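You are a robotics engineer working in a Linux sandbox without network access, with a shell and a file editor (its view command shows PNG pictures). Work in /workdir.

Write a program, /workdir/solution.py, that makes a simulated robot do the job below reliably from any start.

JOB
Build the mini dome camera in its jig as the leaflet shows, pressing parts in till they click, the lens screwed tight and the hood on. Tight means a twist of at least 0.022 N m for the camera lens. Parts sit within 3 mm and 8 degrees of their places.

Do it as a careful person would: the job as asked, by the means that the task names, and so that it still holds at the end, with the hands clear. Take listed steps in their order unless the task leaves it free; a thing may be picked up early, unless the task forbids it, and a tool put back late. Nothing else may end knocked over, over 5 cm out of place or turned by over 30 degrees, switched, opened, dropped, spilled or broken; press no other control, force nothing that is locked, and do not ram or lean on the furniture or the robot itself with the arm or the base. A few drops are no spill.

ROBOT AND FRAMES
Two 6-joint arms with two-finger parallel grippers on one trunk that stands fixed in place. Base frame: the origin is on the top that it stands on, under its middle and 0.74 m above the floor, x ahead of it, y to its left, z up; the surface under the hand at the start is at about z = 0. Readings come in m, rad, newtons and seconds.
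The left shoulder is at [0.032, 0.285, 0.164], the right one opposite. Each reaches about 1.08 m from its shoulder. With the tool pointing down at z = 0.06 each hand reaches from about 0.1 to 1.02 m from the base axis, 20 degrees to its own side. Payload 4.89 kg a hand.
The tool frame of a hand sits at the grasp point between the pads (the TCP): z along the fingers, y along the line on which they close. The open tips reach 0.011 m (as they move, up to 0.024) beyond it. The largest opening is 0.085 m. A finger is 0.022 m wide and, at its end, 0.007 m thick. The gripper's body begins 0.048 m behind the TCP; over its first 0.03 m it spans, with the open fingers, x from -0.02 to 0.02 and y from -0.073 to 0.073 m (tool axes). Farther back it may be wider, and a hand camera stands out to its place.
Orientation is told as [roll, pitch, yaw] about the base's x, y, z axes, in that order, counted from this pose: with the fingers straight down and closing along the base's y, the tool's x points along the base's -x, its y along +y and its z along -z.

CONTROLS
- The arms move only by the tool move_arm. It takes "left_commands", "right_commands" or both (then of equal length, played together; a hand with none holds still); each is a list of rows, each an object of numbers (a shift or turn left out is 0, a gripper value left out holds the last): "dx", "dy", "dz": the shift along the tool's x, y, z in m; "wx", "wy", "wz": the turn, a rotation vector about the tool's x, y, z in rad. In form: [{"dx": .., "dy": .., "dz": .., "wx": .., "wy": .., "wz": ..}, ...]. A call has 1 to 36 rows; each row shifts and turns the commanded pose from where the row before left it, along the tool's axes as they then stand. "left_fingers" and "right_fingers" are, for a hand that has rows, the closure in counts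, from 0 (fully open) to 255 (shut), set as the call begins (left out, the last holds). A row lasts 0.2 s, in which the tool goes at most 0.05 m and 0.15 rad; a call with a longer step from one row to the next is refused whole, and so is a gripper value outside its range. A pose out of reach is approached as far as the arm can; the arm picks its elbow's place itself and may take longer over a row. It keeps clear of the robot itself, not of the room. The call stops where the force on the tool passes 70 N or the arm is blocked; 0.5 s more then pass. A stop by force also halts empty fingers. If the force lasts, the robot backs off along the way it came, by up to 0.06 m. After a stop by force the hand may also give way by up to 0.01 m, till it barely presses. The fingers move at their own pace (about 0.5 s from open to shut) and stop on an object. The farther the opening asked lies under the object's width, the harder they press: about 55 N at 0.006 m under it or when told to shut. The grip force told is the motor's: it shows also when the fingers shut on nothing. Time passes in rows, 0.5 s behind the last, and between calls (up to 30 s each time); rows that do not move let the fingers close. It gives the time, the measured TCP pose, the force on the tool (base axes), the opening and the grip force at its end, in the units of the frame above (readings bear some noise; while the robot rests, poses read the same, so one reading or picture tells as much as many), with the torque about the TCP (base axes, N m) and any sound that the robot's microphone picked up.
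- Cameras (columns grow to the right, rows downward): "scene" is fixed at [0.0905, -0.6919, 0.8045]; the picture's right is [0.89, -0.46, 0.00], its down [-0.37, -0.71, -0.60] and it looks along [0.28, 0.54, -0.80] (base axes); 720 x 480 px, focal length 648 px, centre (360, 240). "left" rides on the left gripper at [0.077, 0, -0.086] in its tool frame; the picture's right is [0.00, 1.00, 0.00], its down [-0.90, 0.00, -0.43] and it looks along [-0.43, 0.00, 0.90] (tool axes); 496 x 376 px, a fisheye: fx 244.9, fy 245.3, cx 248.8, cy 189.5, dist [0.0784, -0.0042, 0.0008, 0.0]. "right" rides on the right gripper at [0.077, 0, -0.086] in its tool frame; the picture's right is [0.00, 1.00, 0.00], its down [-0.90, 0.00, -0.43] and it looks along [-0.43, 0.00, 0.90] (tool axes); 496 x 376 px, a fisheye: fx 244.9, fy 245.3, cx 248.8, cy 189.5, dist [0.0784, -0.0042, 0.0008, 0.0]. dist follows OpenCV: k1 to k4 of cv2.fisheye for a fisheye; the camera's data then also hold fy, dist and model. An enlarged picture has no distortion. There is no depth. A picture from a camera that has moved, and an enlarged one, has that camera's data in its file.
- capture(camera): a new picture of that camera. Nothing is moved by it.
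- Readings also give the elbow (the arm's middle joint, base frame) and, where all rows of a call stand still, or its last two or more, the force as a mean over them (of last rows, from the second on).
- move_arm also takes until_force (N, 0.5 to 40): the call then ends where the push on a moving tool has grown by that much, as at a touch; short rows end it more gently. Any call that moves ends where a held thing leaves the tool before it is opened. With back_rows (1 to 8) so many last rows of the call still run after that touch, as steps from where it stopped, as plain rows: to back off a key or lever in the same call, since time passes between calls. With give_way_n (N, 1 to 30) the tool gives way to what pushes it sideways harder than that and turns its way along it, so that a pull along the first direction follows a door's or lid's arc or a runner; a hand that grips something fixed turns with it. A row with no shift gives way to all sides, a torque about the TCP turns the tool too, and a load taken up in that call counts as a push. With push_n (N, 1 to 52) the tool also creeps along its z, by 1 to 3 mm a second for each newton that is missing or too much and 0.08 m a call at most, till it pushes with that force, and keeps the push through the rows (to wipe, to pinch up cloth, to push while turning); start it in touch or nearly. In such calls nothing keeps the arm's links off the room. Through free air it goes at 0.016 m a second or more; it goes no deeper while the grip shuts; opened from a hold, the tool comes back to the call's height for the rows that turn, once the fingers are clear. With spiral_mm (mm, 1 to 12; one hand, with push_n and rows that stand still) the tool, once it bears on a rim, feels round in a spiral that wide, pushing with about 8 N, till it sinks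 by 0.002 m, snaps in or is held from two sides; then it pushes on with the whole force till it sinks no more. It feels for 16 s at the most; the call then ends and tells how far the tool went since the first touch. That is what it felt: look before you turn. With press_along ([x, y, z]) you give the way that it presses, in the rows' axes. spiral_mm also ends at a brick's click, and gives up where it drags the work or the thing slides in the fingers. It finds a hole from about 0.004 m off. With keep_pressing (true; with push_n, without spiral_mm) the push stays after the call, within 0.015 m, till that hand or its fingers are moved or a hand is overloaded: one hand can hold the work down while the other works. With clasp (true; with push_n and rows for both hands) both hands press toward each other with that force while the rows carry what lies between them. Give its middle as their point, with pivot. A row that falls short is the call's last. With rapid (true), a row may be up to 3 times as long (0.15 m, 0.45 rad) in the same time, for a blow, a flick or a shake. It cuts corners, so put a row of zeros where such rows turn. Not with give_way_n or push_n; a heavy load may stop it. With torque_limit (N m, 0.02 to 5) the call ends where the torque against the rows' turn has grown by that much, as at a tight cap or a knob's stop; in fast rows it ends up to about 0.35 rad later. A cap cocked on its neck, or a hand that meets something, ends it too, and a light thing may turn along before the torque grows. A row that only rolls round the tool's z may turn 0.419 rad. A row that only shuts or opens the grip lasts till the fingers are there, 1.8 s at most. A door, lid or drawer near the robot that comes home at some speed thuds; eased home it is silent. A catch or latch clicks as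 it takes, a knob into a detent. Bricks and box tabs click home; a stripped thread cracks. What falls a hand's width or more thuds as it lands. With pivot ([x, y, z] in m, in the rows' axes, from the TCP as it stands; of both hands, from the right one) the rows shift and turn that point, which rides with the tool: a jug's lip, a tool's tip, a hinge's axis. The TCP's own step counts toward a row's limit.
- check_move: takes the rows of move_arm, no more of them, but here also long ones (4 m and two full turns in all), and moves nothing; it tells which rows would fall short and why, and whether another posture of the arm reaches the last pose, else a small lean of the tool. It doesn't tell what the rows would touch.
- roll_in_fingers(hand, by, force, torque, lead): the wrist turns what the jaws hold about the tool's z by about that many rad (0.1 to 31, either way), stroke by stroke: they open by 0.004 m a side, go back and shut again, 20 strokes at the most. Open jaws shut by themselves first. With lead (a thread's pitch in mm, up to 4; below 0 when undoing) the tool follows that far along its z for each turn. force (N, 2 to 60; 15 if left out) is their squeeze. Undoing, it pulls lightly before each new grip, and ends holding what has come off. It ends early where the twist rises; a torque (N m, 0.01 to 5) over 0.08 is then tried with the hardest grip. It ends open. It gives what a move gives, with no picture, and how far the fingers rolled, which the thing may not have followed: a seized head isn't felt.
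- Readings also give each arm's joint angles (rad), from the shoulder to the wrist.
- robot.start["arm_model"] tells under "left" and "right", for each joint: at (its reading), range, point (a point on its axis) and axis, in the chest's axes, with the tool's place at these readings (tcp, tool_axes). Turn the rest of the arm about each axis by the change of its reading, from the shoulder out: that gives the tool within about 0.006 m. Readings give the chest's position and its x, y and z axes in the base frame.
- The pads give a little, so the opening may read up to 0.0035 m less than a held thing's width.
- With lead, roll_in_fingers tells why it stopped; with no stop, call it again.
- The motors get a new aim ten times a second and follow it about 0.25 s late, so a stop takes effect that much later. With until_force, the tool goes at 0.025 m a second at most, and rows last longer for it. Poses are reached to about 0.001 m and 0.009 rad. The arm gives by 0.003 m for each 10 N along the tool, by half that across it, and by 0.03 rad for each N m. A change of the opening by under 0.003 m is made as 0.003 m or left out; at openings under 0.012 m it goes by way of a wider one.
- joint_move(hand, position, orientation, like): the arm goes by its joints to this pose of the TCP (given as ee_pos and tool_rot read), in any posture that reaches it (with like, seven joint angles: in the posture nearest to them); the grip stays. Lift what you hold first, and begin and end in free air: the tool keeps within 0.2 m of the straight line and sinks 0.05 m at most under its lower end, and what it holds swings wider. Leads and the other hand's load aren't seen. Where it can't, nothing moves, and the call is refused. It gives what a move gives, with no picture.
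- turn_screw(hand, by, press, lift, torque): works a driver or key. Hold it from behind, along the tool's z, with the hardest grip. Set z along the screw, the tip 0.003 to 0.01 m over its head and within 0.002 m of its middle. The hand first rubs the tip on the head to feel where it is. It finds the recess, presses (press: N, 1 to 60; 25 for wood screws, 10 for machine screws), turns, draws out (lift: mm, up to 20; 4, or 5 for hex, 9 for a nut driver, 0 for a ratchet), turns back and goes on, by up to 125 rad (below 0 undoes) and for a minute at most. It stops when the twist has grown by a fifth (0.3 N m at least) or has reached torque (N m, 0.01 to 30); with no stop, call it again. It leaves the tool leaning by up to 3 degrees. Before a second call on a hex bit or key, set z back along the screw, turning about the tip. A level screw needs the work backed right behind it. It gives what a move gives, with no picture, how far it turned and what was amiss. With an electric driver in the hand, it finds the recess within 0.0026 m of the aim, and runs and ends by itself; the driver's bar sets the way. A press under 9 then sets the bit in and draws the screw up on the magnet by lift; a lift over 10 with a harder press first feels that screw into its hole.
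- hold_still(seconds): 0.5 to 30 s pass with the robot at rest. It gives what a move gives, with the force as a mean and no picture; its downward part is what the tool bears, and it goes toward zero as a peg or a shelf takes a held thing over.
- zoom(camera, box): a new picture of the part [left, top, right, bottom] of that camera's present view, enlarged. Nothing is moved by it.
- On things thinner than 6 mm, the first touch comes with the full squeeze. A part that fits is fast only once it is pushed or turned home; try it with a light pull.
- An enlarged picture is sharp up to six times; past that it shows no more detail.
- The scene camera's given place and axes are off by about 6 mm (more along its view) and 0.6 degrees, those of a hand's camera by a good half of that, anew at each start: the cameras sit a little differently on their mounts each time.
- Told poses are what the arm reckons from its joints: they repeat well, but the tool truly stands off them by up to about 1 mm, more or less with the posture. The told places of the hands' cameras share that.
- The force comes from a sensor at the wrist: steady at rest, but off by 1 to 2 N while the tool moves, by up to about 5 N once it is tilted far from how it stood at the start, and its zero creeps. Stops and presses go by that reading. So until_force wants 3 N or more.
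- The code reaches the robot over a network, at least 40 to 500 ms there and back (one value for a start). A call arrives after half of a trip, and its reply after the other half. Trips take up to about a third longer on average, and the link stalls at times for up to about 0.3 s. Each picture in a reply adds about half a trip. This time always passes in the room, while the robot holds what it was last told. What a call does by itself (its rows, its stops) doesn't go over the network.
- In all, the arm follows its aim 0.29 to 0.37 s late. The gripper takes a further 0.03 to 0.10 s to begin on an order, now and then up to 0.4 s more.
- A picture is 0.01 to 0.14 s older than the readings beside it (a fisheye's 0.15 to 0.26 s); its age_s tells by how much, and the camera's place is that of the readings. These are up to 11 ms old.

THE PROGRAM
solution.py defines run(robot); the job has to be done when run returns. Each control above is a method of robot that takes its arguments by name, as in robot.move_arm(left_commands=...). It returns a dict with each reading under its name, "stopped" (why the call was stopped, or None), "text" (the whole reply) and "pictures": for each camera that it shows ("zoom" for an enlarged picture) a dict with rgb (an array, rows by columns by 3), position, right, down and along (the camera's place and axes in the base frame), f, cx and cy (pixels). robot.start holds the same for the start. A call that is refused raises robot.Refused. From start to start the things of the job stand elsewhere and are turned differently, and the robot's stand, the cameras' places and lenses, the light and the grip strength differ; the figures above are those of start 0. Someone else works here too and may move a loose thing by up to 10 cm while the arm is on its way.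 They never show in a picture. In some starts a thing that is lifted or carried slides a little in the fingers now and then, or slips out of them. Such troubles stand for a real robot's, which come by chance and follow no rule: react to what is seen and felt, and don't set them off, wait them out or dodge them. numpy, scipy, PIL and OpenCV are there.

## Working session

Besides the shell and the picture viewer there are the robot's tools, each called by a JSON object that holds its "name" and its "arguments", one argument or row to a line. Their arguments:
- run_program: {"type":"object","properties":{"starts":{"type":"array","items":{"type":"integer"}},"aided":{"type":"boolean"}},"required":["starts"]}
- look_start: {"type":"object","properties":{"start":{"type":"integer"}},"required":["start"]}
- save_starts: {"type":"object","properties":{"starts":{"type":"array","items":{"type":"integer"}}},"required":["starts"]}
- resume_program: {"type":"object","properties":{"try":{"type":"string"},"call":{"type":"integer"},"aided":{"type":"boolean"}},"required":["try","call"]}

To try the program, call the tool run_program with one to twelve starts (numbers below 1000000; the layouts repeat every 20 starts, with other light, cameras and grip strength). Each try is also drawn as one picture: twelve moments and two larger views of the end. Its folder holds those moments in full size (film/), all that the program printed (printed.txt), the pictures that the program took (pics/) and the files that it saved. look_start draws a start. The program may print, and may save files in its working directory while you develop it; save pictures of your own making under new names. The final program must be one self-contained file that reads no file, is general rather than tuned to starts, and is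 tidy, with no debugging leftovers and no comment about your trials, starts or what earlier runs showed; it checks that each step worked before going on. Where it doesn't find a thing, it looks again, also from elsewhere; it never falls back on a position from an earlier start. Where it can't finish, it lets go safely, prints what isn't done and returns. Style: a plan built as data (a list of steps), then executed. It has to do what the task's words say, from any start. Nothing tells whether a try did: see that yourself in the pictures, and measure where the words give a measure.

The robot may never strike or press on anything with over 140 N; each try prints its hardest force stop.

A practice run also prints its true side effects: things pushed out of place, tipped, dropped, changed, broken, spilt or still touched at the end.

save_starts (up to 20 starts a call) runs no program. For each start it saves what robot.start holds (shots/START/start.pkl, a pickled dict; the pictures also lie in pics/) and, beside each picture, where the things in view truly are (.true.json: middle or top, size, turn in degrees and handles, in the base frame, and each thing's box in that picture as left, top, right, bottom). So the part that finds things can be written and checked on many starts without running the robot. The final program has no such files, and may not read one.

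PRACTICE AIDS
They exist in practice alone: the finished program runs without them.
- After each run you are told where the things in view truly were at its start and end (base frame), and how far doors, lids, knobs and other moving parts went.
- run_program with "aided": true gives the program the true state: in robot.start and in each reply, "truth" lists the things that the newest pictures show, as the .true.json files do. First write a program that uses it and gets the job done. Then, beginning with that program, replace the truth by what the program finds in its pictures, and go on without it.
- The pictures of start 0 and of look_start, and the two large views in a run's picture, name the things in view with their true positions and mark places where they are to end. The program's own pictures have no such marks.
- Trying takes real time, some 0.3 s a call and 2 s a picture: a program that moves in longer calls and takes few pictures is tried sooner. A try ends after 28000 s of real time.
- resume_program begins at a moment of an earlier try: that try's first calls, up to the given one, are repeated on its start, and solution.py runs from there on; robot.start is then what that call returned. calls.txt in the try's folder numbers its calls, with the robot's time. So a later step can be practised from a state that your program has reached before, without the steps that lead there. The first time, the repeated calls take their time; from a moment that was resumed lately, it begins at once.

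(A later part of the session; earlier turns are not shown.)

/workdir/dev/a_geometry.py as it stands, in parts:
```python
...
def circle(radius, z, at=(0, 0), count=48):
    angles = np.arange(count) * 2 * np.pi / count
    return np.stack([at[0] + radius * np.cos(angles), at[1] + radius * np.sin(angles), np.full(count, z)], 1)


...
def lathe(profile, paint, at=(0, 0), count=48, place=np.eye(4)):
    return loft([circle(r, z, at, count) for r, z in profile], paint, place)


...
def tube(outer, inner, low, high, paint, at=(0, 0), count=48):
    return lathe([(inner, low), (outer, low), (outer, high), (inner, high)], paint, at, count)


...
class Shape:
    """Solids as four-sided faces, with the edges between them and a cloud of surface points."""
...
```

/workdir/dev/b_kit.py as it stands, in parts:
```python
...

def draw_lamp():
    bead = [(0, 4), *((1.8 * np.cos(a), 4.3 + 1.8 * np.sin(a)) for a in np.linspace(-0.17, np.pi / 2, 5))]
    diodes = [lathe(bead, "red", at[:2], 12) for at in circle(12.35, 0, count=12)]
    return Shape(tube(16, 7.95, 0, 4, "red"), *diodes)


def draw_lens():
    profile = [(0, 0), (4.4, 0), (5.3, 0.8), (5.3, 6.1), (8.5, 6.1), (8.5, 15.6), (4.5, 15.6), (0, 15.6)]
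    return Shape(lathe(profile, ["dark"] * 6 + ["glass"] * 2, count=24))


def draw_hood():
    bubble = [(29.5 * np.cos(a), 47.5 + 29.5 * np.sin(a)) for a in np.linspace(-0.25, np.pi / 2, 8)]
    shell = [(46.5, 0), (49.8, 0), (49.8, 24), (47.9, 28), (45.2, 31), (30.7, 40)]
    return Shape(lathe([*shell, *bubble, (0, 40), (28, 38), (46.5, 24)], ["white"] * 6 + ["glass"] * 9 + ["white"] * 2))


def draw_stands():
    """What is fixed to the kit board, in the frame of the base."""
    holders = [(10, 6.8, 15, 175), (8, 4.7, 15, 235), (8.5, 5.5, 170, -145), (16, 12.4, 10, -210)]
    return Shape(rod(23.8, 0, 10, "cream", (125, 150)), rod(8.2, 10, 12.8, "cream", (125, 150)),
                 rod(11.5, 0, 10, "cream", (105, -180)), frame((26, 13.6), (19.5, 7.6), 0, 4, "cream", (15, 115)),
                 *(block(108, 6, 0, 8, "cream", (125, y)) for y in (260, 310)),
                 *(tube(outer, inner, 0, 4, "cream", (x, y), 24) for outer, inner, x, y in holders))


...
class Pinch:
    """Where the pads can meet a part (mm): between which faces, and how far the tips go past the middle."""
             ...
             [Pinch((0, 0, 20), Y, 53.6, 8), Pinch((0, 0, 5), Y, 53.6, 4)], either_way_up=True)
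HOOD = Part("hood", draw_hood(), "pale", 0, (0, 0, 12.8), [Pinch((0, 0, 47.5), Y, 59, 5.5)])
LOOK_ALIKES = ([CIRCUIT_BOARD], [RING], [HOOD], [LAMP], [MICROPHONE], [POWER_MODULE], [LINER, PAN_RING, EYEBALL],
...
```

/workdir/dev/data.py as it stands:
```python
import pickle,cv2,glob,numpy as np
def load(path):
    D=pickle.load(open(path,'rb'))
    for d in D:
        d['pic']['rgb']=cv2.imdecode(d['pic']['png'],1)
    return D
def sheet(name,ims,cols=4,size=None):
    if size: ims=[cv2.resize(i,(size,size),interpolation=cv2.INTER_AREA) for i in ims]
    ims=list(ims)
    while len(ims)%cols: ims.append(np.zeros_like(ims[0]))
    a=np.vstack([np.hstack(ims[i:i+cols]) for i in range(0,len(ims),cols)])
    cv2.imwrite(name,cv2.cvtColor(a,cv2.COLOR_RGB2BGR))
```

```bash
cd /workdir/dev; cat d_arms.py e_bench.py
```

```text
# ---------------------------------------------------------------- the arms

STILL = {"dz": 0.0}


def tool_down(position, yaw=0.0):
    return pose(position, turn(yaw * Z) @ np.diag([-1.0, 1.0, -1.0]))


def tip_length(opening):
    """How far the fingertips reach beyond the tool's origin at an opening."""
    return MM * np.interp(opening / MM, [0, 8, 18, 35, 52, 68, 85], [24, 24.4, 24.2, 23.3, 20.6, 16.8, 11.1])


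def hand_boxes(opening):
    """The gripper as boxes (low corner, high corner) in the tool's frame."""
    side, tip = opening / 2 / MM, tip_length(opening) / MM
    finger = [((-11, side, tip - 6), (11, side + 7, tip)), ((-11, side, tip - 42), (11, side + 13, tip - 6)),
              ((-14, side + 2, tip - 62), (14, side + 31, tip - 40))]
    mirrored = [((low[0], -high[1], low[2]), (high[0], -low[1], high[2])) for low, high in finger]
    knuckles = 63 + 0.28 * side
    body = [((-20, -knuckles, -95), (20, knuckles, -46)), ((-38, -42, -260), (38, 42, -85)),
            ((-55, -30, -122), (-30, 30, -83)), ((38, -20, -135), (100, 20, -80))]
    return MM * np.array(finger + mirrored + body)


class Arm:
    """One arm: its kinematics, its readings and its straight moves."""

    def __init__(self, robot, readings, side):
        self.robot, self.readings, self.side = robot, readings, side
        model, real = readings["arm_model"][side], [0, 1, 3, 4, 5, 6]
        chest = pose(readings["chest position"], np.transpose(readings["chest axes"]))
        self.zero, self.limits = np.array(model["at"])[real], np.array(model["range"])[real]
        self.points = apply(chest, model["point"])[real]
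        self.axes = unit(np.array(model["axis"])[real]) @ chest[:3, :3].T
        self.rest = chest @ pose(model["tcp"], Rotation.from_matrix(np.transpose(model["tool_axes"])).as_matrix())
        self.lens = readings["pictures"][side]
        self.camera_on_tool = inverse(self.tool) @ camera_pose(self.lens)
        self.mount = np.eye(4)

    def reading(self, name):
        return np.array(self.readings[f"{self.side}_{name}"])

    @property
    def tool(self):
        lean = Rotation.from_euler("xyz", self.reading("tool_rot")).as_matrix()
        return pose(self.reading("ee_pos"), lean @ tool_down((0, 0, 0))[:3, :3])

    @property
    def opening(self):
        return float(self.reading("grip_width"))

    def forward(self, joints):
        """The tool's pose, and each joint's axis and a point on it."""
        chain, axes, points = np.eye(4), [], []
        for axis, point, rotation in zip(self.axes, self.points, turn((joints - self.zero)[:, None] * self.axes)):
            axes.append(chain[:3, :3] @ axis)
            points.append(apply(chain, point))
            chain = chain @ pose(point - rotation @ point, rotation)
        return chain @ self.rest, np.array(axes), np.array(points)

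    def solve(self, goal, margin=0.12):
        """The joint angles that put the tool at the goal, or None where they would be near a limit."""
        wrist = apply(goal, -0.24 * Z) - self.points[0]
        if np.hypot(*wrist[:2]) < 0.225:
            return None
        joints = self.zero.copy()
        for weight in [0] * 3 + [1] * 14:
            tool, axes, points = self.forward(joints)
            swing = Rotation.from_matrix(shortest_turn(tool[:3, 2], goal[:3, 2])).as_rotvec()
            miss = np.r_[goal[:3, 3] - tool[:3, 3], weight * swing]
            if weight and np.linalg.norm(miss) < 1e-3:
                roll = turn_between(tool, goal) @ axes[5]
                joints[5] = (joints[5] + roll + np.pi) % (2 * np.pi) - np.pi
                return joints if (np.abs(joints - self.limits.mean(1)) < np.ptp(self.limits, axis=1) / 2 - margin).all() else None
            slopes = np.vstack([np.cross(axes, tool[:3, 3] - points).T, axes.T])
            step = np.linalg.solve(slopes.T @ slopes + 1e-5 * np.eye(6), slopes.T @ miss)
            joints += step / max(1.0, np.abs(step).max() / 0.6)
        return None

    def rows(self, goals, stride=0.045):
        """Rows that lead straight from goal to goal, rolling the way round that the wrist allows."""
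        rows, here, wrist = [], self.tool, self.reading("joint angles")[-1]
        sense = np.sign(self.axes[5] @ self.rest[:3, 2])
        for goal in goals:
            swing = Rotation.from_matrix(shortest_turn(here[:3, 2], goal[:3, 2])).as_rotvec()
            roll = turn_between(pose(rotation=turn(swing) @ here[:3, :3]), goal) @ goal[:3, 2]
            joints = self.solve(goal, margin=0)
            if joints is not None:
                roll += 2 * np.pi * round((sense * (joints[5] - wrist) - roll) / (2 * np.pi))
                wrist = joints[5]
            count = int(np.ceil(max(distance(here, goal) / stride, np.hypot(np.linalg.norm(swing), roll) / 0.14, 1e-6)))
            way = [nudged(here, share * np.r_[goal[:3, 3] - here[:3, 3], swing]) @ spin(share * roll)
                   for share in np.linspace(0, 1, count + 1)]
            for before, after in zip(way, way[1:]):
                step = inverse(before) @ after
                values = np.r_[step[:3, 3], turn_between(np.eye(4), step)]
                rows.append(dict(zip(("dx", "dy", "dz", "wx", "wy", "wz"), values.tolist())))
            here = goal
        return rows

    def call(self, control, **arguments):
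        reply = getattr(self.robot, control)(**arguments)
        self.readings.update(reply)
        return reply

    def play(self, rows, opening=None, **options):
        if opening is not None:
            options[f"{self.side}_fingers"] = int(np.clip(round(255 * (1 - opening / 0.085)), 0, 255))
        for first in range(0, len(rows), 36):
            reply = self.call("move_arm", **{f"{self.side}_commands": rows[first:first + 36]}, **options)
            if reply["stopped"]:
                break
        return reply

    def move(self, *goals, stride=0.045, **options):
        """Goes through the goals; tells whether the tool got to the last."""
        reply = self.play(self.rows(goals, stride) + [STILL] * 2, **options)
        return (not reply["stopped"] and distance(self.tool, goals[-1]) < 8 * MM
                and np.linalg.norm(turn_between(self.tool, goals[-1])) < 0.05)

    def settle(self, goal, within=0.45 * MM):
        """Works off what the joints lag behind."""
        for _ in range(4):
            if distance(self.tool, goal) > within or np.linalg.norm(turn_between(self.tool, goal)) > 0.008:
                self.move(goal)

    def set_opening(self, opening):
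        return self.play([STILL], opening)

    def look(self, point, radius):
        """An enlarged picture of what lies within the radius of a point."""
        ray = apply(inverse(self.tool @ self.camera_on_tool @ self.mount), point)
        off_axis = angle_between(ray, Z)
        bent = off_axis * (1 + sum(k * off_axis ** (2 * n + 2) for n, k in enumerate(self.lens["dist"])))
        middle = np.array([self.lens["cx"], self.lens["cy"]]) + self.lens["f"] * bent * unit(ray[:2])
        size = np.array(self.lens["rgb"].shape[1::-1])
        half = int(np.clip(self.lens["f"] * radius / np.linalg.norm(ray), 42, size[1] / 2 - 1))
        middle = np.clip(middle, half, size - half).astype(int)
        picture = self.robot.zoom(camera=self.side, box=np.r_[middle - half, middle + half].tolist())["pictures"]["zoom"]
        fingers = Shape(*(block(*(high - low)[:2], low[2], high[2], "dark", (low + high)[:2] / 2)
                          for low, high in hand_boxes(self.opening)[:6] / MM))
        return View(picture, self.mount, [(fingers, self.tool)])


# ---------------------------------------------------------------- finding things

RESTING = (3 * MM, 3 * MM, 3 * MM, 0.12, 0.12, 0.2)   # how far a fit may stray from its guess
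LEVEL = (3 * MM, 3 * MM, 0.3 * MM, 0.002, 0.002, 0.1)
FOUND, SURE = 0.5, 0.68                               # merits


def resting_turns(part, attitudes):
    """The different looks of a part in these attitudes, as rotation matrices."""
    for down in attitudes:
        axial = abs(down[2]) > 0.99
        span = 2 * np.pi if not axial else 2 * np.pi / part.symmetry if part.symmetry else 0.1
        for yaw in np.arange(0, span - 0.01, np.pi / 12):
            yield turn(yaw * Z) @ shortest_turn(down, -Z)


def leaning_turns(rotation):
    return [turn(lean * way) @ rotation for lean in (0.22, 0.44) for way in circle(1, 0, count=8)]


class Bench:
    """What is known to lie where."""

    def __init__(self):
        self.places = {}
        self.fitted = [BASE]
        self.board = self.leaflet = None
        self.stands = np.empty((0, 3))

    def ground(self, points):
        """The height of the table or the kit board under the points."""
        if self.board is None:
            return np.full(np.shape(points)[:-1], BOARD_TOP)
        local = apply(inverse(self.board), points) - KIT_BOARD.middle
        return BOARD_TOP * (np.abs(local[..., :2]) < KIT_BOARD.corners.max(0)[:2] - KIT_BOARD.middle[:2] + MM).all(-1)

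    def behind_leaflet(self, points, beside=5 * MM):
        """How deep the points lie in the space that the leaning leaflet takes."""
        local = apply(inverse(self.leaflet), points)
        depth = local @ np.array([np.sin(np.pi / 3), 0, -np.cos(np.pi / 3)]) + 2 * MM
        width, top = LEAFLET.corners.max(0)[1:]
        return np.minimum(np.minimum(depth, top - local[..., 2]), width + beside - np.abs(local[..., 1]))

    def bodies(self, without=()):
        return [(part.shape, place) for part, place in self.places.items() if part not in without]

    def resting(self, part, rotation, point):
        """The pose of a part that rests, turned so, with its middle over a point."""
        beneath = self.stands[np.linalg.norm(self.stands[:, :2] - point[:2], axis=1) < 0.55 * part.shape.radius]
        level = max([self.ground(point), *beneath[:, 2]])
        middle = rotation @ part.shape.middle
        return pose([*(point - middle)[:2], level - (part.shape.corners @ rotation[2]).min()], rotation)

    def taken(self, point, part):
        """Whether the leaflet, a bare stand or another known part explains what shows at a point."""
        if self.leaflet is not None and self.behind_leaflet(point, 0) > 0:
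            return True
        return any(other is not part and other.shape.radius > 0.6 * part.shape.radius
                   and np.linalg.norm((apply(place, other.cloud) - point)[:, :2], axis=1).min() < 0.2 * part.shape.radius
                   and (part, other) not in ((RING, CIRCUIT_BOARD), (CIRCUIT_BOARD, RING))
                   for other, place in self.places.items())

    def clues_to(self, part, views):
        """Points where patches of the part's colour and size show."""
        points, size = [], 2 * part.shape.radius
        least = 0.55 if part.paint == "dark" else 0.3
        for view in views:
            for colour in ("pale", "dark") if part is HOOD else [part.paint]:
                for point, length in view.patches(colour, BOARD_TOP + part.shape.middle[2], size):
                    if least * size < length < 1.35 * size and not self.taken(point, part):
                        points.append((abs(np.log(length / (0.9 * size))), point))
        chosen = []
        for _, point in sorted(points, key=lambda entry: entry[0]):
            if all(np.linalg.norm(point - other) > 0.25 * size for other in chosen):
                chosen.append(point)
        return chosen

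    def fit(self, part, views, point, thorough):
        """The part's best pose near a point, and its merit."""
        radius, others = part.shape.radius, self.bodies(without=[part])
        offsets = lattice(0.6 * radius + 3 * MM, radius / 20, np.arange(-8 * MM, 13 * MM, max(2 * MM, radius / 12)))

        def best_of(rotations):
            guesses = [self.resting(part, rotation, point) for rotation in rotations]
            place, merit = match(part.shape, guesses, offsets, views, RESTING, others)
            if place is None:
                return None, 0.0
            spill = min((view.spill(part.shape, place, part.paint) for view in views if view.sees(point)), default=0)
            return place, merit - 0.25 * spill * (part.paint == "dark") + 0.04 * min(0.0, place[2, 2])

        usual = part.attitudes[:4] if thorough or part.paint != "dark" else part.attitudes[:1]
        fits = [best_of(resting_turns(part, [down])) for down in usual]
        if thorough and best(fits)[1] < SURE:
            fits += [best_of(resting_turns(part, part.attitudes[4:]))]
        if (thorough or part is RING) and 0 < best(fits)[1] < SURE:
            fits += [best_of(leaning_turns(best(fits)[0][:3, :3]))]
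        return best(fits)

    def spot(self, parts, views, thorough):
        """Notes where each of some parts shows best; of look-alikes at one spot, the best fit gets it."""
        fits = [(*self.fit(part, views, point, thorough), part) for part in parts for point in self.clues_to(part, views)]
        for place, merit, part in sorted(fits, key=lambda fit: -fit[1]):
            if merit > FOUND and part not in self.places and not self.taken(apply(place, part.shape.middle), part):
                self.places[part] = place

    def find_base(self, views):
        """The base's pose and its merit; the gland tells how it is turned."""
        rough = best(match(BASE.shape, [self.resting(BASE, np.eye(3), point)], lattice(40 * MM, 2 * MM), views, LEVEL)
                     for point in self.clues_to(BASE, views))
        if rough[0] is None:
            return rough
        turned = [rough[0] @ spin(yaw) for yaw in np.arange(0, 2 * np.pi, 0.07)]
        return best([rough, match(BASE.shape, turned, lattice(2 * MM, 2 * MM), views, LEVEL)])

    def find_fixtures(self, views):
        base = self.places[BASE]
        values, _ = adjust(KIT_BOARD, views, lambda values: (nudged(base, values), [view.camera for view in views]),
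                           LEVEL, (16, 10, 6, 3), count=500)
        self.board = nudged(base, values)
        self.stands = apply(self.board, STANDS.cloud())
        guess = self.board @ pose([240 * MM, 0, -BOARD_TOP])
        offsets = lattice(0.12, 2 * MM) @ self.board[:3, :3].T
        offsets = offsets[np.abs(offsets @ self.board[:3, 0]) < 19 * MM]
        views = [view for view in views if view.on_level(view.centre, 0)[0] > self.board[0, 3] + 0.1]
        total = sum(view.evidence(LEAFLET, guess, offsets) for view in views)
        self.leaflet = refine(LEAFLET, shifted(guess, offsets[total.argmax()]), views, LEVEL, 4 * MM)[0]


def fit_mount(views, base):
    """How a camera really sits on its hand, from its pictures of the base; also the base's pose and the fit's support."""
    spreads = np.array([5 * MM, 5 * MM, 0.2 * MM, 1e-4, 1e-4, 0.05] + [3.5 * MM] * 3 + [0.005] * 3)
    offsets, middle = lattice(25 * MM, 0.5 * MM), apply(base, BASE.shape.middle)
    spots = [view.project(middle + offsets[view.evidence(BASE.shape, base, offsets).argmax()]) for view in views]

    def arrange(values):
        return nudged(base, values[:6]), [view.told @ nudged(np.eye(4), values[6:]) for view in views]

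    def misses(values):
        place, cameras = arrange(values)
        pixels = [view.project(apply(place, BASE.shape.middle), camera) for view, camera in zip(views, cameras)]
        return np.r_[np.ravel(np.subtract(pixels, spots)) / 2, values / spreads]

    rough = least_squares(misses, np.zeros(12), x_scale=spreads).x
    values, support = adjust(BASE.shape, views, arrange, spreads, (6, 5, 4, 3, 3, 2, 2), start=rough, count=150)
    return nudged(np.eye(4), values[6:]), nudged(base, values[:6]), support
```

```bash
cd /workdir/dev; cat tools.py test_survey.py tail_collect.py build.py; ls /workdir /workdir/runs /workdir/start0 /workdir/start0/pics
```

```text
import sys,json,glob,pickle,time
for _f in sorted(glob.glob('/workdir/dev/[a-z]_*.py')):
    exec(compile(open(_f).read(),_f,'exec'))
from data import *
def overlay(view,bodies,scale=1,gamma=0.7,count=260,crop=None):
    im=(255*(view.rgb/255.)**gamma).astype(np.uint8)
    im=cv2.resize(im,None,fx=scale,fy=scale,interpolation=cv2.INTER_CUBIC)
    allp=[]
    for k,(s,p) in enumerate(bodies):
        pts,pix,nr=view.edges_of(s,p,count,[b for j,b in enumerate(bodies) if j!=k]); allp.append(pix)
        for q in pix: cv2.circle(im,tuple(int(round((a*scale-0.5)*16)) for a in q),10,[(0,255,0),(255,0,255),(255,255,0),(0,255,255)][k%4],-1,cv2.LINE_AA,4)
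    if crop and len(allp[0]):
        lo,hi=allp[0].min(0),allp[0].max(0); c=(lo+hi)/2*scale; h=int(max(hi-lo)*scale*crop/2)+6
        im=cv2.getRectSubPix(im,(2*h,2*h),tuple(map(float,c)))
    return im[::-1,::-1]
NAME={BASE:'mini dome base',RING:'sealing ring',CIRCUIT_BOARD:'round circuit board',MICROPHONE:'microphone',SPEAKER:'speaker',POWER_MODULE:'power module',PAN_RING:'pan ring',EYEBALL:'camera eyeball',SENSOR:'image sensor',LAMP:'infrared lamp ring',LENS:'camera lens',LINER:'dome liner',HOOD:'mini dome hood'}
def fingers(tool,opening):
    return [(Shape(*(block(*(h-l)[:2],l[2],h[2],'dark',(l+h)[:2]/2) for l,h in hand_boxes(opening)[:6]/MM)),tool)]
def prep(s):
    MO=pickle.load(open('/workdir/dev/mounts008.pkl','rb'))
    D=load(f'/workdir/runs/008_start{s}/data.pkl')
    ref={h:board_colour([d['pic']['rgb'] for d in D if d['hand']==h and d['tag']=='survey']) for h in('left','right')}
    for d in D: d['v']=View(d['pic'],MO[s][d['hand']],fingers(d['tool'],d['opening']),ref[d['hand']])
    return D
from tools import *
MO=pickle.load(open('mounts008.pkl','rb'))
for s in map(int,sys.argv[1:]):
    D=load(f'../runs/008_start{s}/data.pkl'); T=next(d for d in D if d['tag']=='calib')['truth']; t0=time.time()
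    ref={h:board_colour([d['pic']['rgb'] for d in D if d['hand']==h and d['tag']=='survey']) for h in('left','right')}
    for d in D: d['v']=View(d['pic'],np.eye(4),fingers(d['tool'],d['opening']),ref[d['hand']])
    S=[d['v'] for d in D if d['tag']=='survey']; b=Bench(); base,m=b.find_base(S); txt=f'{s} base {m:.2f} {time.time()-t0:.0f}s'
    for h in ref:
        mount,base2,su=fit_mount([d['v'] for d in D if d['tag']=='calib' and d['hand']==h],base)
        txt+=f' {h} {su:.2f} dm {((mount-MO[s][h])[:3,3]*1000).round(1)}'
        for d in D:
            if d['hand']==h: d['v'].camera=d['v'].told@mount
    b.places[BASE]=base2; b.find_fixtures(S)
    print(txt,'leaf',((apply(b.leaflet,[0.094,0,0])-T['dome leaflet']['centre'])[:2]*1000).round(),'yaw',turn_between(np.eye(4),b.board)[2].round(4))
    txt=''
    t0=time.time()
    for g in LOOK_ALIKES: b.spot(g,S,False)
    miss=[p.name for g in LOOK_ALIKES for p in g if p not in b.places]; txt+=f'{time.time()-t0:.0f}s miss {miss}'
    for g in LOOK_ALIKES:
        if [p for p in g if p not in b.places]: b.spot([p for p in g if p not in b.places],S,True)
    PARTS=[p for g in LOOK_ALIKES for p in g]; txt+=f' {time.time()-t0:.0f}s'
    for p in PARTS:
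        e=np.linalg.norm(apply(b.places[p],p.shape.middle)-T[NAME[p]]['centre'])*1000 if p in b.places else -1
        if e>5 or e<0: txt+=f" {p.name} {e:.0f}!!"
    print('  ',txt); txt=''
    for p in PARTS:
        ds=[d for d in D if d['tag']==NAME[p]]
        if len(ds)<2: continue
        vs=[d['v'] for d in ds]; t0=time.time(); t=ds[-1]['truth'][NAME[p]]; pts=b.clues_to(p,vs); pl,m=b.fit(p,vs,np.array(t['centre'])+[.003,-.002,0],True)
        e=-1 if pl is None else np.linalg.norm(apply(pl,p.shape.middle)-t['centre'])*1000
        if m<0.66 or e>1.7 or not pts or abs(np.degrees(angle_between(pl[:3,2],Z))-t.get('tilt',0))>2.5: txt+=f" {p.name}[{len(pts)}] {m:.2f} {e:.1f} t{0 if pl is None else np.degrees(angle_between(pl[:3,2],Z)):.0f}/{t.get('tilt')} {time.time()-t0:.0f}s;"
    print('  ',txt)
import pickle
def run(robot):
    rd=dict(robot.start); arms={s:Arm(robot,rd,s) for s in('left','right')}; D=[]; T={}
    zoom=robot.zoom; last={}
    class R:
        def __getattr__(s,n): return getattr(robot,n)
        def zoom(s,**k):
            r=zoom(**k); last['p']=r['pictures']['zoom']; last['t']=r.get('truth',[]); return r
    for a in arms.values(): a.robot=R()
    def shot(a,tag,p,r):
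        a.look(np.array(p),r); q=dict(last['p']); q['png']=cv2.imencode('.png',q.pop('rgb'))[1]
        for t in last['t']: T[t['name']]=t
        D.append(dict(tag=tag,hand=a.side,pic=q,tool=a.tool,opening=a.opening,truth=dict(T)))
    park=lambda a: a.move(tool_down([0.55,0.5 if a.side=='left' else -0.5,0.40]))
    def go(a,*g):
        if not a.move(*g): print('fail',a.side,g[-1][:3,3].round(3),a.tool[:3,3].round(3),rd['text'][:160]); return False
        return True
    for a in arms.values(): a.move(shifted(a.tool,max(0,0.36-a.tool[2,3])*Z)); park(a)
    for side,ys in(('left',(0.36,0.15)),('right',(-0.48,-0.27,-0.06))):
        a=arms[side]
        for y in ys:
            go(a,tool_down([0.42,y,0.36]))
            for x in(0.25,0.45): shot(a,'survey',[x,y,0],0.135)
        park(a)
    c=np.array(T['mini dome base']['centre'])-[0.007,0,0]
    for a in arms.values():
        g=tool_down([c[0],c[1],0.30]); go(a,g); shot(a,'calib',c,0.1)
        mid=-np.sign(a.axes[5]@a.rest[:3,2])*a.solve(g)[5]*-1
        for dy in(-2.0,0,2.0):
            go(a,tool_down([c[0],c[1],0.125],mid+dy)); shot(a,'calib',c,0.075)
        todo=[]
        for n,t in list(T.items()):
            if n in('mini dome base','dome kit board','dome leaflet') or t['centre'][1]>c[1]+0.45 or t.get('done'): continue
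            p=np.array(t['centre']); g=tool_down([p[0],p[1],0.125])
            pref='left' if p[1]>c[1] else 'right'
            if arms[pref].solve(g,0) is None: pref='right' if pref=='left' else 'left'
            if pref==a.side: todo.append((p[1],n,p,max(t['size'])/2))
        for _,n,p,r in sorted(todo):
            for dy in(-0.45,0.45):
                if go(a,tool_down([p[0],p[1],0.125],dy)): shot(a,n,p,r+0.025)
        a.move(shifted(a.tool,0.15*Z)); park(a)
    pickle.dump(D,open('data.pkl','wb')); print(len(D),rd['clock'])
import sys,glob
src=''.join(open(f).read() for f in sorted(glob.glob('/workdir/dev/[a-z]_*.py')))
for t in sys.argv[1:]: src+='\n\n'+open('/workdir/dev/'+t).read()
open('/workdir/solution.py','w').write(src); compile(src,'s','exec'); print(len(src.splitlines()),'lines')
/workdir:
dev
pics
runs
shots
solution.py
start0
tab.py

/workdir/runs:
002_start0
003_start0
004_start0
005_start0
006_start1
006_start12
006_start16
006_start2
007_start9
008_start100
008_start103
008_start106
008_start108
008_start110
008_start111
008_start112
008_start116
008_start117
008_start118
009_start0

/workdir/start0:
pics

/workdir/start0/pics:
000_left.json
000_left.png
000_right.json
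000_right.png
000_scene.json
000_scene.png
```

View /workdir/start0/pics/000_scene.png

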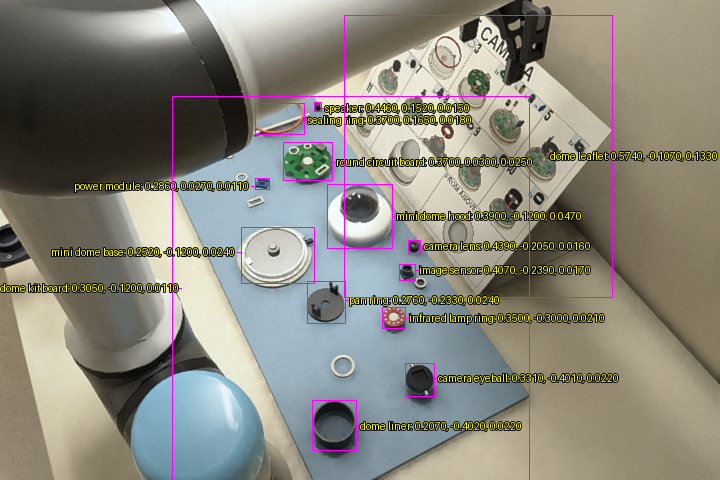

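```bash
cd /workdir/dev; python3 - <<'E'
s=open('b_kit.py').read()
old=s[s.index('def draw_hood():'):s.index('def draw_stands():')]
new='''def draw_hood():
    shoulder = [(38.4 + 11.5 * np.cos(a), 20.6 + 11.5 * np.sin(a)) for a in np.linspace(0, 1.1, 4)]
    bubble = [(29.5 * np.cos(a), 47.9 + 29.5 * np.sin(a)) for a in np.linspace(0, np.pi / 2, 7)]
    profile = [(46.5, 0), (49.9, 0), *shoulder, (30.6, 38), (29.5, 37.7), *bubble, (0, 40), (28, 36), (46.5, 22)]
    return Shape(lathe(profile, ["white"] * 6 + ["dark"] + ["glass"] * 9 + ["white"] * 2))


'''
s=s.replace(old,new)
old=s[s.index('def draw_lamp():'):s.index('def draw_lens():')]
new='''def draw_lamp():
    bead = [(0, 4), *((1.75 * np.cos(a), 4.8 + 1.75 * np.sin(a)) for a in np.linspace(-0.47, np.pi / 2, 5))]
    diodes = [lathe(bead, "red", at[:2], 12) for at in circle(12.65, 0, count=12)]
    return Shape(tube(16, 7.95, 0, 4, "red"), *diodes)


'''
s=s.replace(old,new)
s=s.replace('[Pinch((0, 0, 47.5), Y, 59, 5.5)]','[Pinch((0, 0, 47.5), Y, 59, 6.5)]')
open('b_kit.py','w').write(s)
E
export OMP_NUM_THREADS=1 OPENBLAS_NUM_THREADS=1
(python3 test_survey.py 100 103 106 108 110 > /tmp/a.txt 2>&1 &) ; python3 test_survey.py 111 112 116 117 118 > /tmp/b.txt 2>&1; sleep 10; cat /tmp/a.txt /tmp/b.txt; cat ../tab.py; python3 ../tab.py | head -50
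```

```text
100 base 0.86 2s left 0.77 dm [-0.1 -0.   0.2] right 0.82 dm [ 0.1 -0.1  0.2] leaf [-519. -288.] yaw -2.5019
   21s miss [] 21s microphone 8!! speaker 8!!
    eyeball[0] 0.60 0.8 t1/0 4s;
103 base 0.86 2s left 0.80 dm [-0.   0.  -0.1] right 0.79 dm [-0.  -0.3  0.3] leaf [-1.  0.] yaw 0.0016
   17s miss [] 17s
    liner[0] 0.75 1.6 t0/0 0s; eyeball[2] 0.64 1.3 t1/0 4s;
106 base 0.80 2s left 0.82 dm [ 0.  -0.2  0.4] right 0.85 dm [ 0.  -0.4  0.7] leaf [-1.  0.] yaw 0.0002
   21s miss [] 21s sealing ring 8!!
    microphone[2] 0.81 1.8 t90/90 0s; eyeball[2] 0.64 0.5 t1/0 4s; image sensor[3] 0.79 2.3 t1/0 1s;
108 base 0.84 2s left 0.83 dm [-0.1  0.2 -0.4] right 0.81 dm [ 0.   0.2 -0.3] leaf [-3.  1.] yaw 0.0001
   12s miss [] 12s
    power module[1] 0.75 1.2 t87/90 1s; eyeball[2] 0.64 1.4 t1/0 6s;
110 base 0.85 1s left 0.83 dm [-0.2 -0.1  0.3] right 0.84 dm [-0.  -0.2  0.4] leaf [-2.  8.] yaw -0.0003
   11s miss [] 11s microphone 6!!
   
111 base 0.87 1s left 0.83 dm [-0.1  0.1  0. ] right 0.84 dm [ 0.1 -0.   0.2] leaf [-2. -1.] yaw -0.0014
   14s miss [] 14s
    pan ring[1] 0.62 1.4 t9/14 1s;
112 base 0.81 2s left 0.79 dm [-0.   0.2 -0.3] right 0.82 dm [-0.  -0.1 -0.1] leaf [-2.  9.] yaw 0.0003
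   30s miss ['eyeball'] 66s
    eyeball[2] 0.59 0.6 t50/50 4s; lens[2] 0.62 0.5 t2/0 1s;
116 base 0.69 2s left 0.53 dm [ 0.5 -0.9 -1.5] right 0.83 dm [-0.1  0.  -0.1] leaf [-2. -0.] yaw 0.0005
   13s miss [] 13s liner 6!! pan ring 7!! eyeball 7!!
    sealing ring[1] 0.78 3.0 t21/22 0s; pan ring[1] 0.56 1.9 t17/16 1s; speaker[2] 0.71 0.6 t3/0 1s;
117 base 0.82 2s left 0.74 dm [ 0.   0.3 -0.6] right 0.80 dm [ 0.1  0.2 -0.3] leaf [-2. -1.] yaw -0.001
   15s miss [] 15s
    eyeball[1] 0.62 1.0 t1/0 4s;
118 base 0.85 1s left 0.81 dm [ 0.2 -0.3  0.5] right 0.82 dm [-0.1  0.1  0.1] leaf [-2.  6.] yaw 0.0005
   13s miss ['microphone'] 13s microphone -1!!
    microphone[1] 0.75 2.8 t91/90 0s; eyeball[1] 0.63 0.6 t1/0 4s;
import json,pickle
import numpy as np
allT=[]
for i in range(20):
    T={}
    for c in ['scene','right','left']:
        for t in json.load(open(f'shots/{i}/pics/000_{c}.true.json'))['things']: T[t['name']]=t
    allT.append(T)
    s=pickle.load(open(f'shots/{i}/start.pkl','rb'))
    b=T['dome kit board']
    B=T['mini dome base']
    print(i,'board',b['centre'],b['yaw'],'base',B['centre'],B.get('yaw'),'leaf',T.get('dome leaflet',{}).get('centre'),T.get('dome leaflet',{}).get('yaw'), s['left_ee_pos'],s['right_ee_pos'], s['pictures']['scene']['position'])
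names=sorted({n for T in allT for n in T})
print(names)
for n in names:
    if n in('dome kit board','dome leaflet','mini dome base'): continue
    print(n)
    for i,T in enumerate(allT):
        if n not in T: print('  ',i,'--'); continue
        t=T[n]; b=T['dome kit board']; a=np.radians(b['yaw']+90); R=np.array([[np.cos(a),np.sin(a)],[-np.sin(a),np.cos(a)]])
        p=R@(np.array(t['centre'][:2])-b['centre'][:2])
        print('  ',i,np.round(p*1000).astype(int),t['centre'][2],t.get('yaw'),t.get('tilt'),t['foot_top_z'],t['size'] if i<2 else '',{k:v for k,v in t.items() if k not in('name','centre','size','yaw','tilt','foot_top_z','box')} or '')Traceback (most recent call last):
  File "/workdir/dev/../tab.py", line 7, in <module>
    for t in json.load(open(f'shots/{i}/pics/000_{c}.true.json'))['things']: T[t['name']]=t
                       ~~~~^^^^^^^^^^^^^^^^^^^^^^^^^^^^^^^^^^^^^
FileNotFoundError: [Errno 2] No such file or directory: 'shots/0/pics/000_scene.true.json'
```

```bash
cd /workdir; cat > tab2.py <<'E'
import json,pickle
import numpy as np
for i in range(20):
    T={}
    for c in ['scene','right','left']:
        for t in json.load(open(f'shots/{i}/pics/000_{c}.true.json'))['things']: T[t['name']]=t
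    s=f"{i} base {T['mini dome base']['centre'][:2]} n={len(T)}: "
    for n,t in T.items():
        if n in('dome kit board','dome leaflet','mini dome base'): continue
        d=min(np.hypot(t['centre'][0]-.06,t['centre'][1]-y) for y in(.42,-.42))
        if d<0.265: s+=f"{n.split()[-1]} d{d*1000:.0f} {t['centre']} y{t.get('yaw')} t{t.get('tilt')}; "
    print(s)
E
python3 tab2.py; python3 -c "
import json;print(json.load(open('shots/0/pics/000_scene.true.json'))['things'][:3])"
```

```text
0 base [0.252, -0.12] n=15: liner d148 [0.207, -0.402, 0.022] y-11.0 t0; 
1 base [0.252, -0.02] n=16: eyeball d244 [0.264, -0.287, 0.022] y36.0 t0; 
2 base [0.302, -0.07] n=16: liner d264 [0.322, -0.388, 0.022] y75.0 t0; 
3 base [0.252, -0.12] n=15: liner d233 [0.293, -0.424, 0.022] y116.0 t0; 
4 base [0.302, -0.07] n=15: liner d264 [0.322, -0.386, 0.022] y-51.0 t0; 
5 base [0.302, -0.07] n=16: 
6 base [0.302, -0.17] n=15: 
7 base [0.252, -0.02] n=16: microphone d252 [0.25, 0.254, 0.012] y-144.0 t90; eyeball d245 [0.276, -0.305, 0.022] y-38.0 t0; 
8 base [0.302, -0.02] n=16: microphone d239 [0.272, 0.31, 0.012] y122.0 t90; eyeball d239 [0.26, -0.29, 0.022] y33.0 t0; 
9 base [0.302, -0.02] n=15: speaker d262 [0.303, 0.323, 0.015] y125.0 t0; 
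10 base [0.252, -0.12] n=16: liner d168 [0.217, -0.36, 0.022] y164.0 t0; eyeball d247 [0.303, -0.464, 0.022] y-162.0 t0; 
11 base [0.252, -0.12] n=15: eyeball d189 [0.223, -0.325, 0.022] y139.0 t0; 
12 base [0.252, -0.17] n=15: module d216 [0.252, -0.322, 0.011] y98.0 t90; ring d195 [0.242, -0.491, 0.024] y-16.0 t0; 
13 base [0.252, -0.02] n=15: eyeball d242 [0.283, -0.326, 0.022] y128.0 t0; 
14 base [0.252, -0.02] n=16: 
15 base [0.252, -0.02] n=16: speaker d201 [0.211, 0.288, 0.015] y156.0 t0; eyeball d261 [0.286, -0.29, 0.022] y-156.0 t0; 
16 base [0.302, 0.03] n=16: speaker d260 [0.311, 0.352, 0.015] y-70.0 t0; 
17 base [0.302, -0.07] n=15: ring d188 [0.229, -0.337, 0.024] y119.0 t0; 
18 base [0.252, -0.12] n=16: ring d152 [0.211, -0.404, 0.024] y112.0 t0; 
19 base [0.302, -0.07] n=15: ring d186 [0.227, -0.337, 0.024] y13.0 t0; 
[{'name': 'sealing ring', 'centre': [0.37, 0.165, 0.018], 'size': [0.099, 0.099, 0.003], 'yaw': -90.0, 'tilt': 0, 'foot_top_z': [0.016, 0.019], 'box': [255, 103, 304, 134]}, {'name': 'infrared lamp ring', 'centre': [0.35, -0.3, 0.021], 'size': [0.031, 0.031, 0.006], 'yaw': -90.0, 'tilt': 0, 'foot_top_z': [0.018, 0.024], 'box': [382, 307, 405, 328]}, {'name': 'dome liner', 'centre': [0.207, -0.402, 0.022], 'size': [0.053, 0.053, 0.027], 'yaw': -11.0, 'tilt': 0, 'foot_top_z': [0.008, 0.035], 'box': [312, 400, 356, 450]}]
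```

```bash
cd /workdir; ls runs/004_start0/pics | head -60; ls pics | head; cat runs/009_start0/calls.txt | head -5; cat dev/data.py
```

```text
000_left.json
000_left.png
000_right.json
000_right.png
000_scene.json
000_scene.png
006_right.json
006_right.png
007_zoom.json
007_zoom.png
009_right.json
009_right.png
011_zoom.json
011_zoom.png
016_right.json
016_right.png
017_zoom.json
017_zoom.png
019_right.json
019_right.png
020_zoom.json
020_zoom.png
026_left.json
026_left.png
027_zoom.json
027_zoom.png
029_left.json
029_left.png
030_zoom.json
030_zoom.png
035_right.json
035_right.png
037_zoom.json
037_zoom.png
039_right.json
039_right.png
040_zoom.json
040_zoom.png
045_right.json
045_right.png
046_zoom.json
046_zoom.png
049_right.json
049_right.png
050_zoom.json
050_zoom.png
055_left.json
055_left.png
056_zoom.json
056_zoom.png
059_left.json
059_left.png
060_zoom.json
060_zoom.png
065_left.json
065_left.png
066_zoom.json
066_zoom.png
068_left.json
068_left.png
a.png
b.png
c.png
la.png
lb.png
m0.png
m1.png
1 2.9 s move_arm
2 5.5 s move_arm
3 5.8 s check_move
4 6.2 s check_move
5 6.6 s check_move
import pickle,cv2,glob,numpy as np
def load(path):
    D=pickle.load(open(path,'rb'))
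    for d in D:
        d['pic']['rgb']=cv2.imdecode(d['pic']['png'],1)
    return D
def sheet(name,ims,cols=4,size=None):
    if size: ims=[cv2.resize(i,(size,size),interpolation=cv2.INTER_AREA) for i in ims]
    ims=list(ims)
    while len(ims)%cols: ims.append(np.zeros_like(ims[0]))
    a=np.vstack([np.hstack(ims[i:i+cols]) for i in range(0,len(ims),cols)])
    cv2.imwrite(name,cv2.cvtColor(a,cv2.COLOR_RGB2BGR))
```

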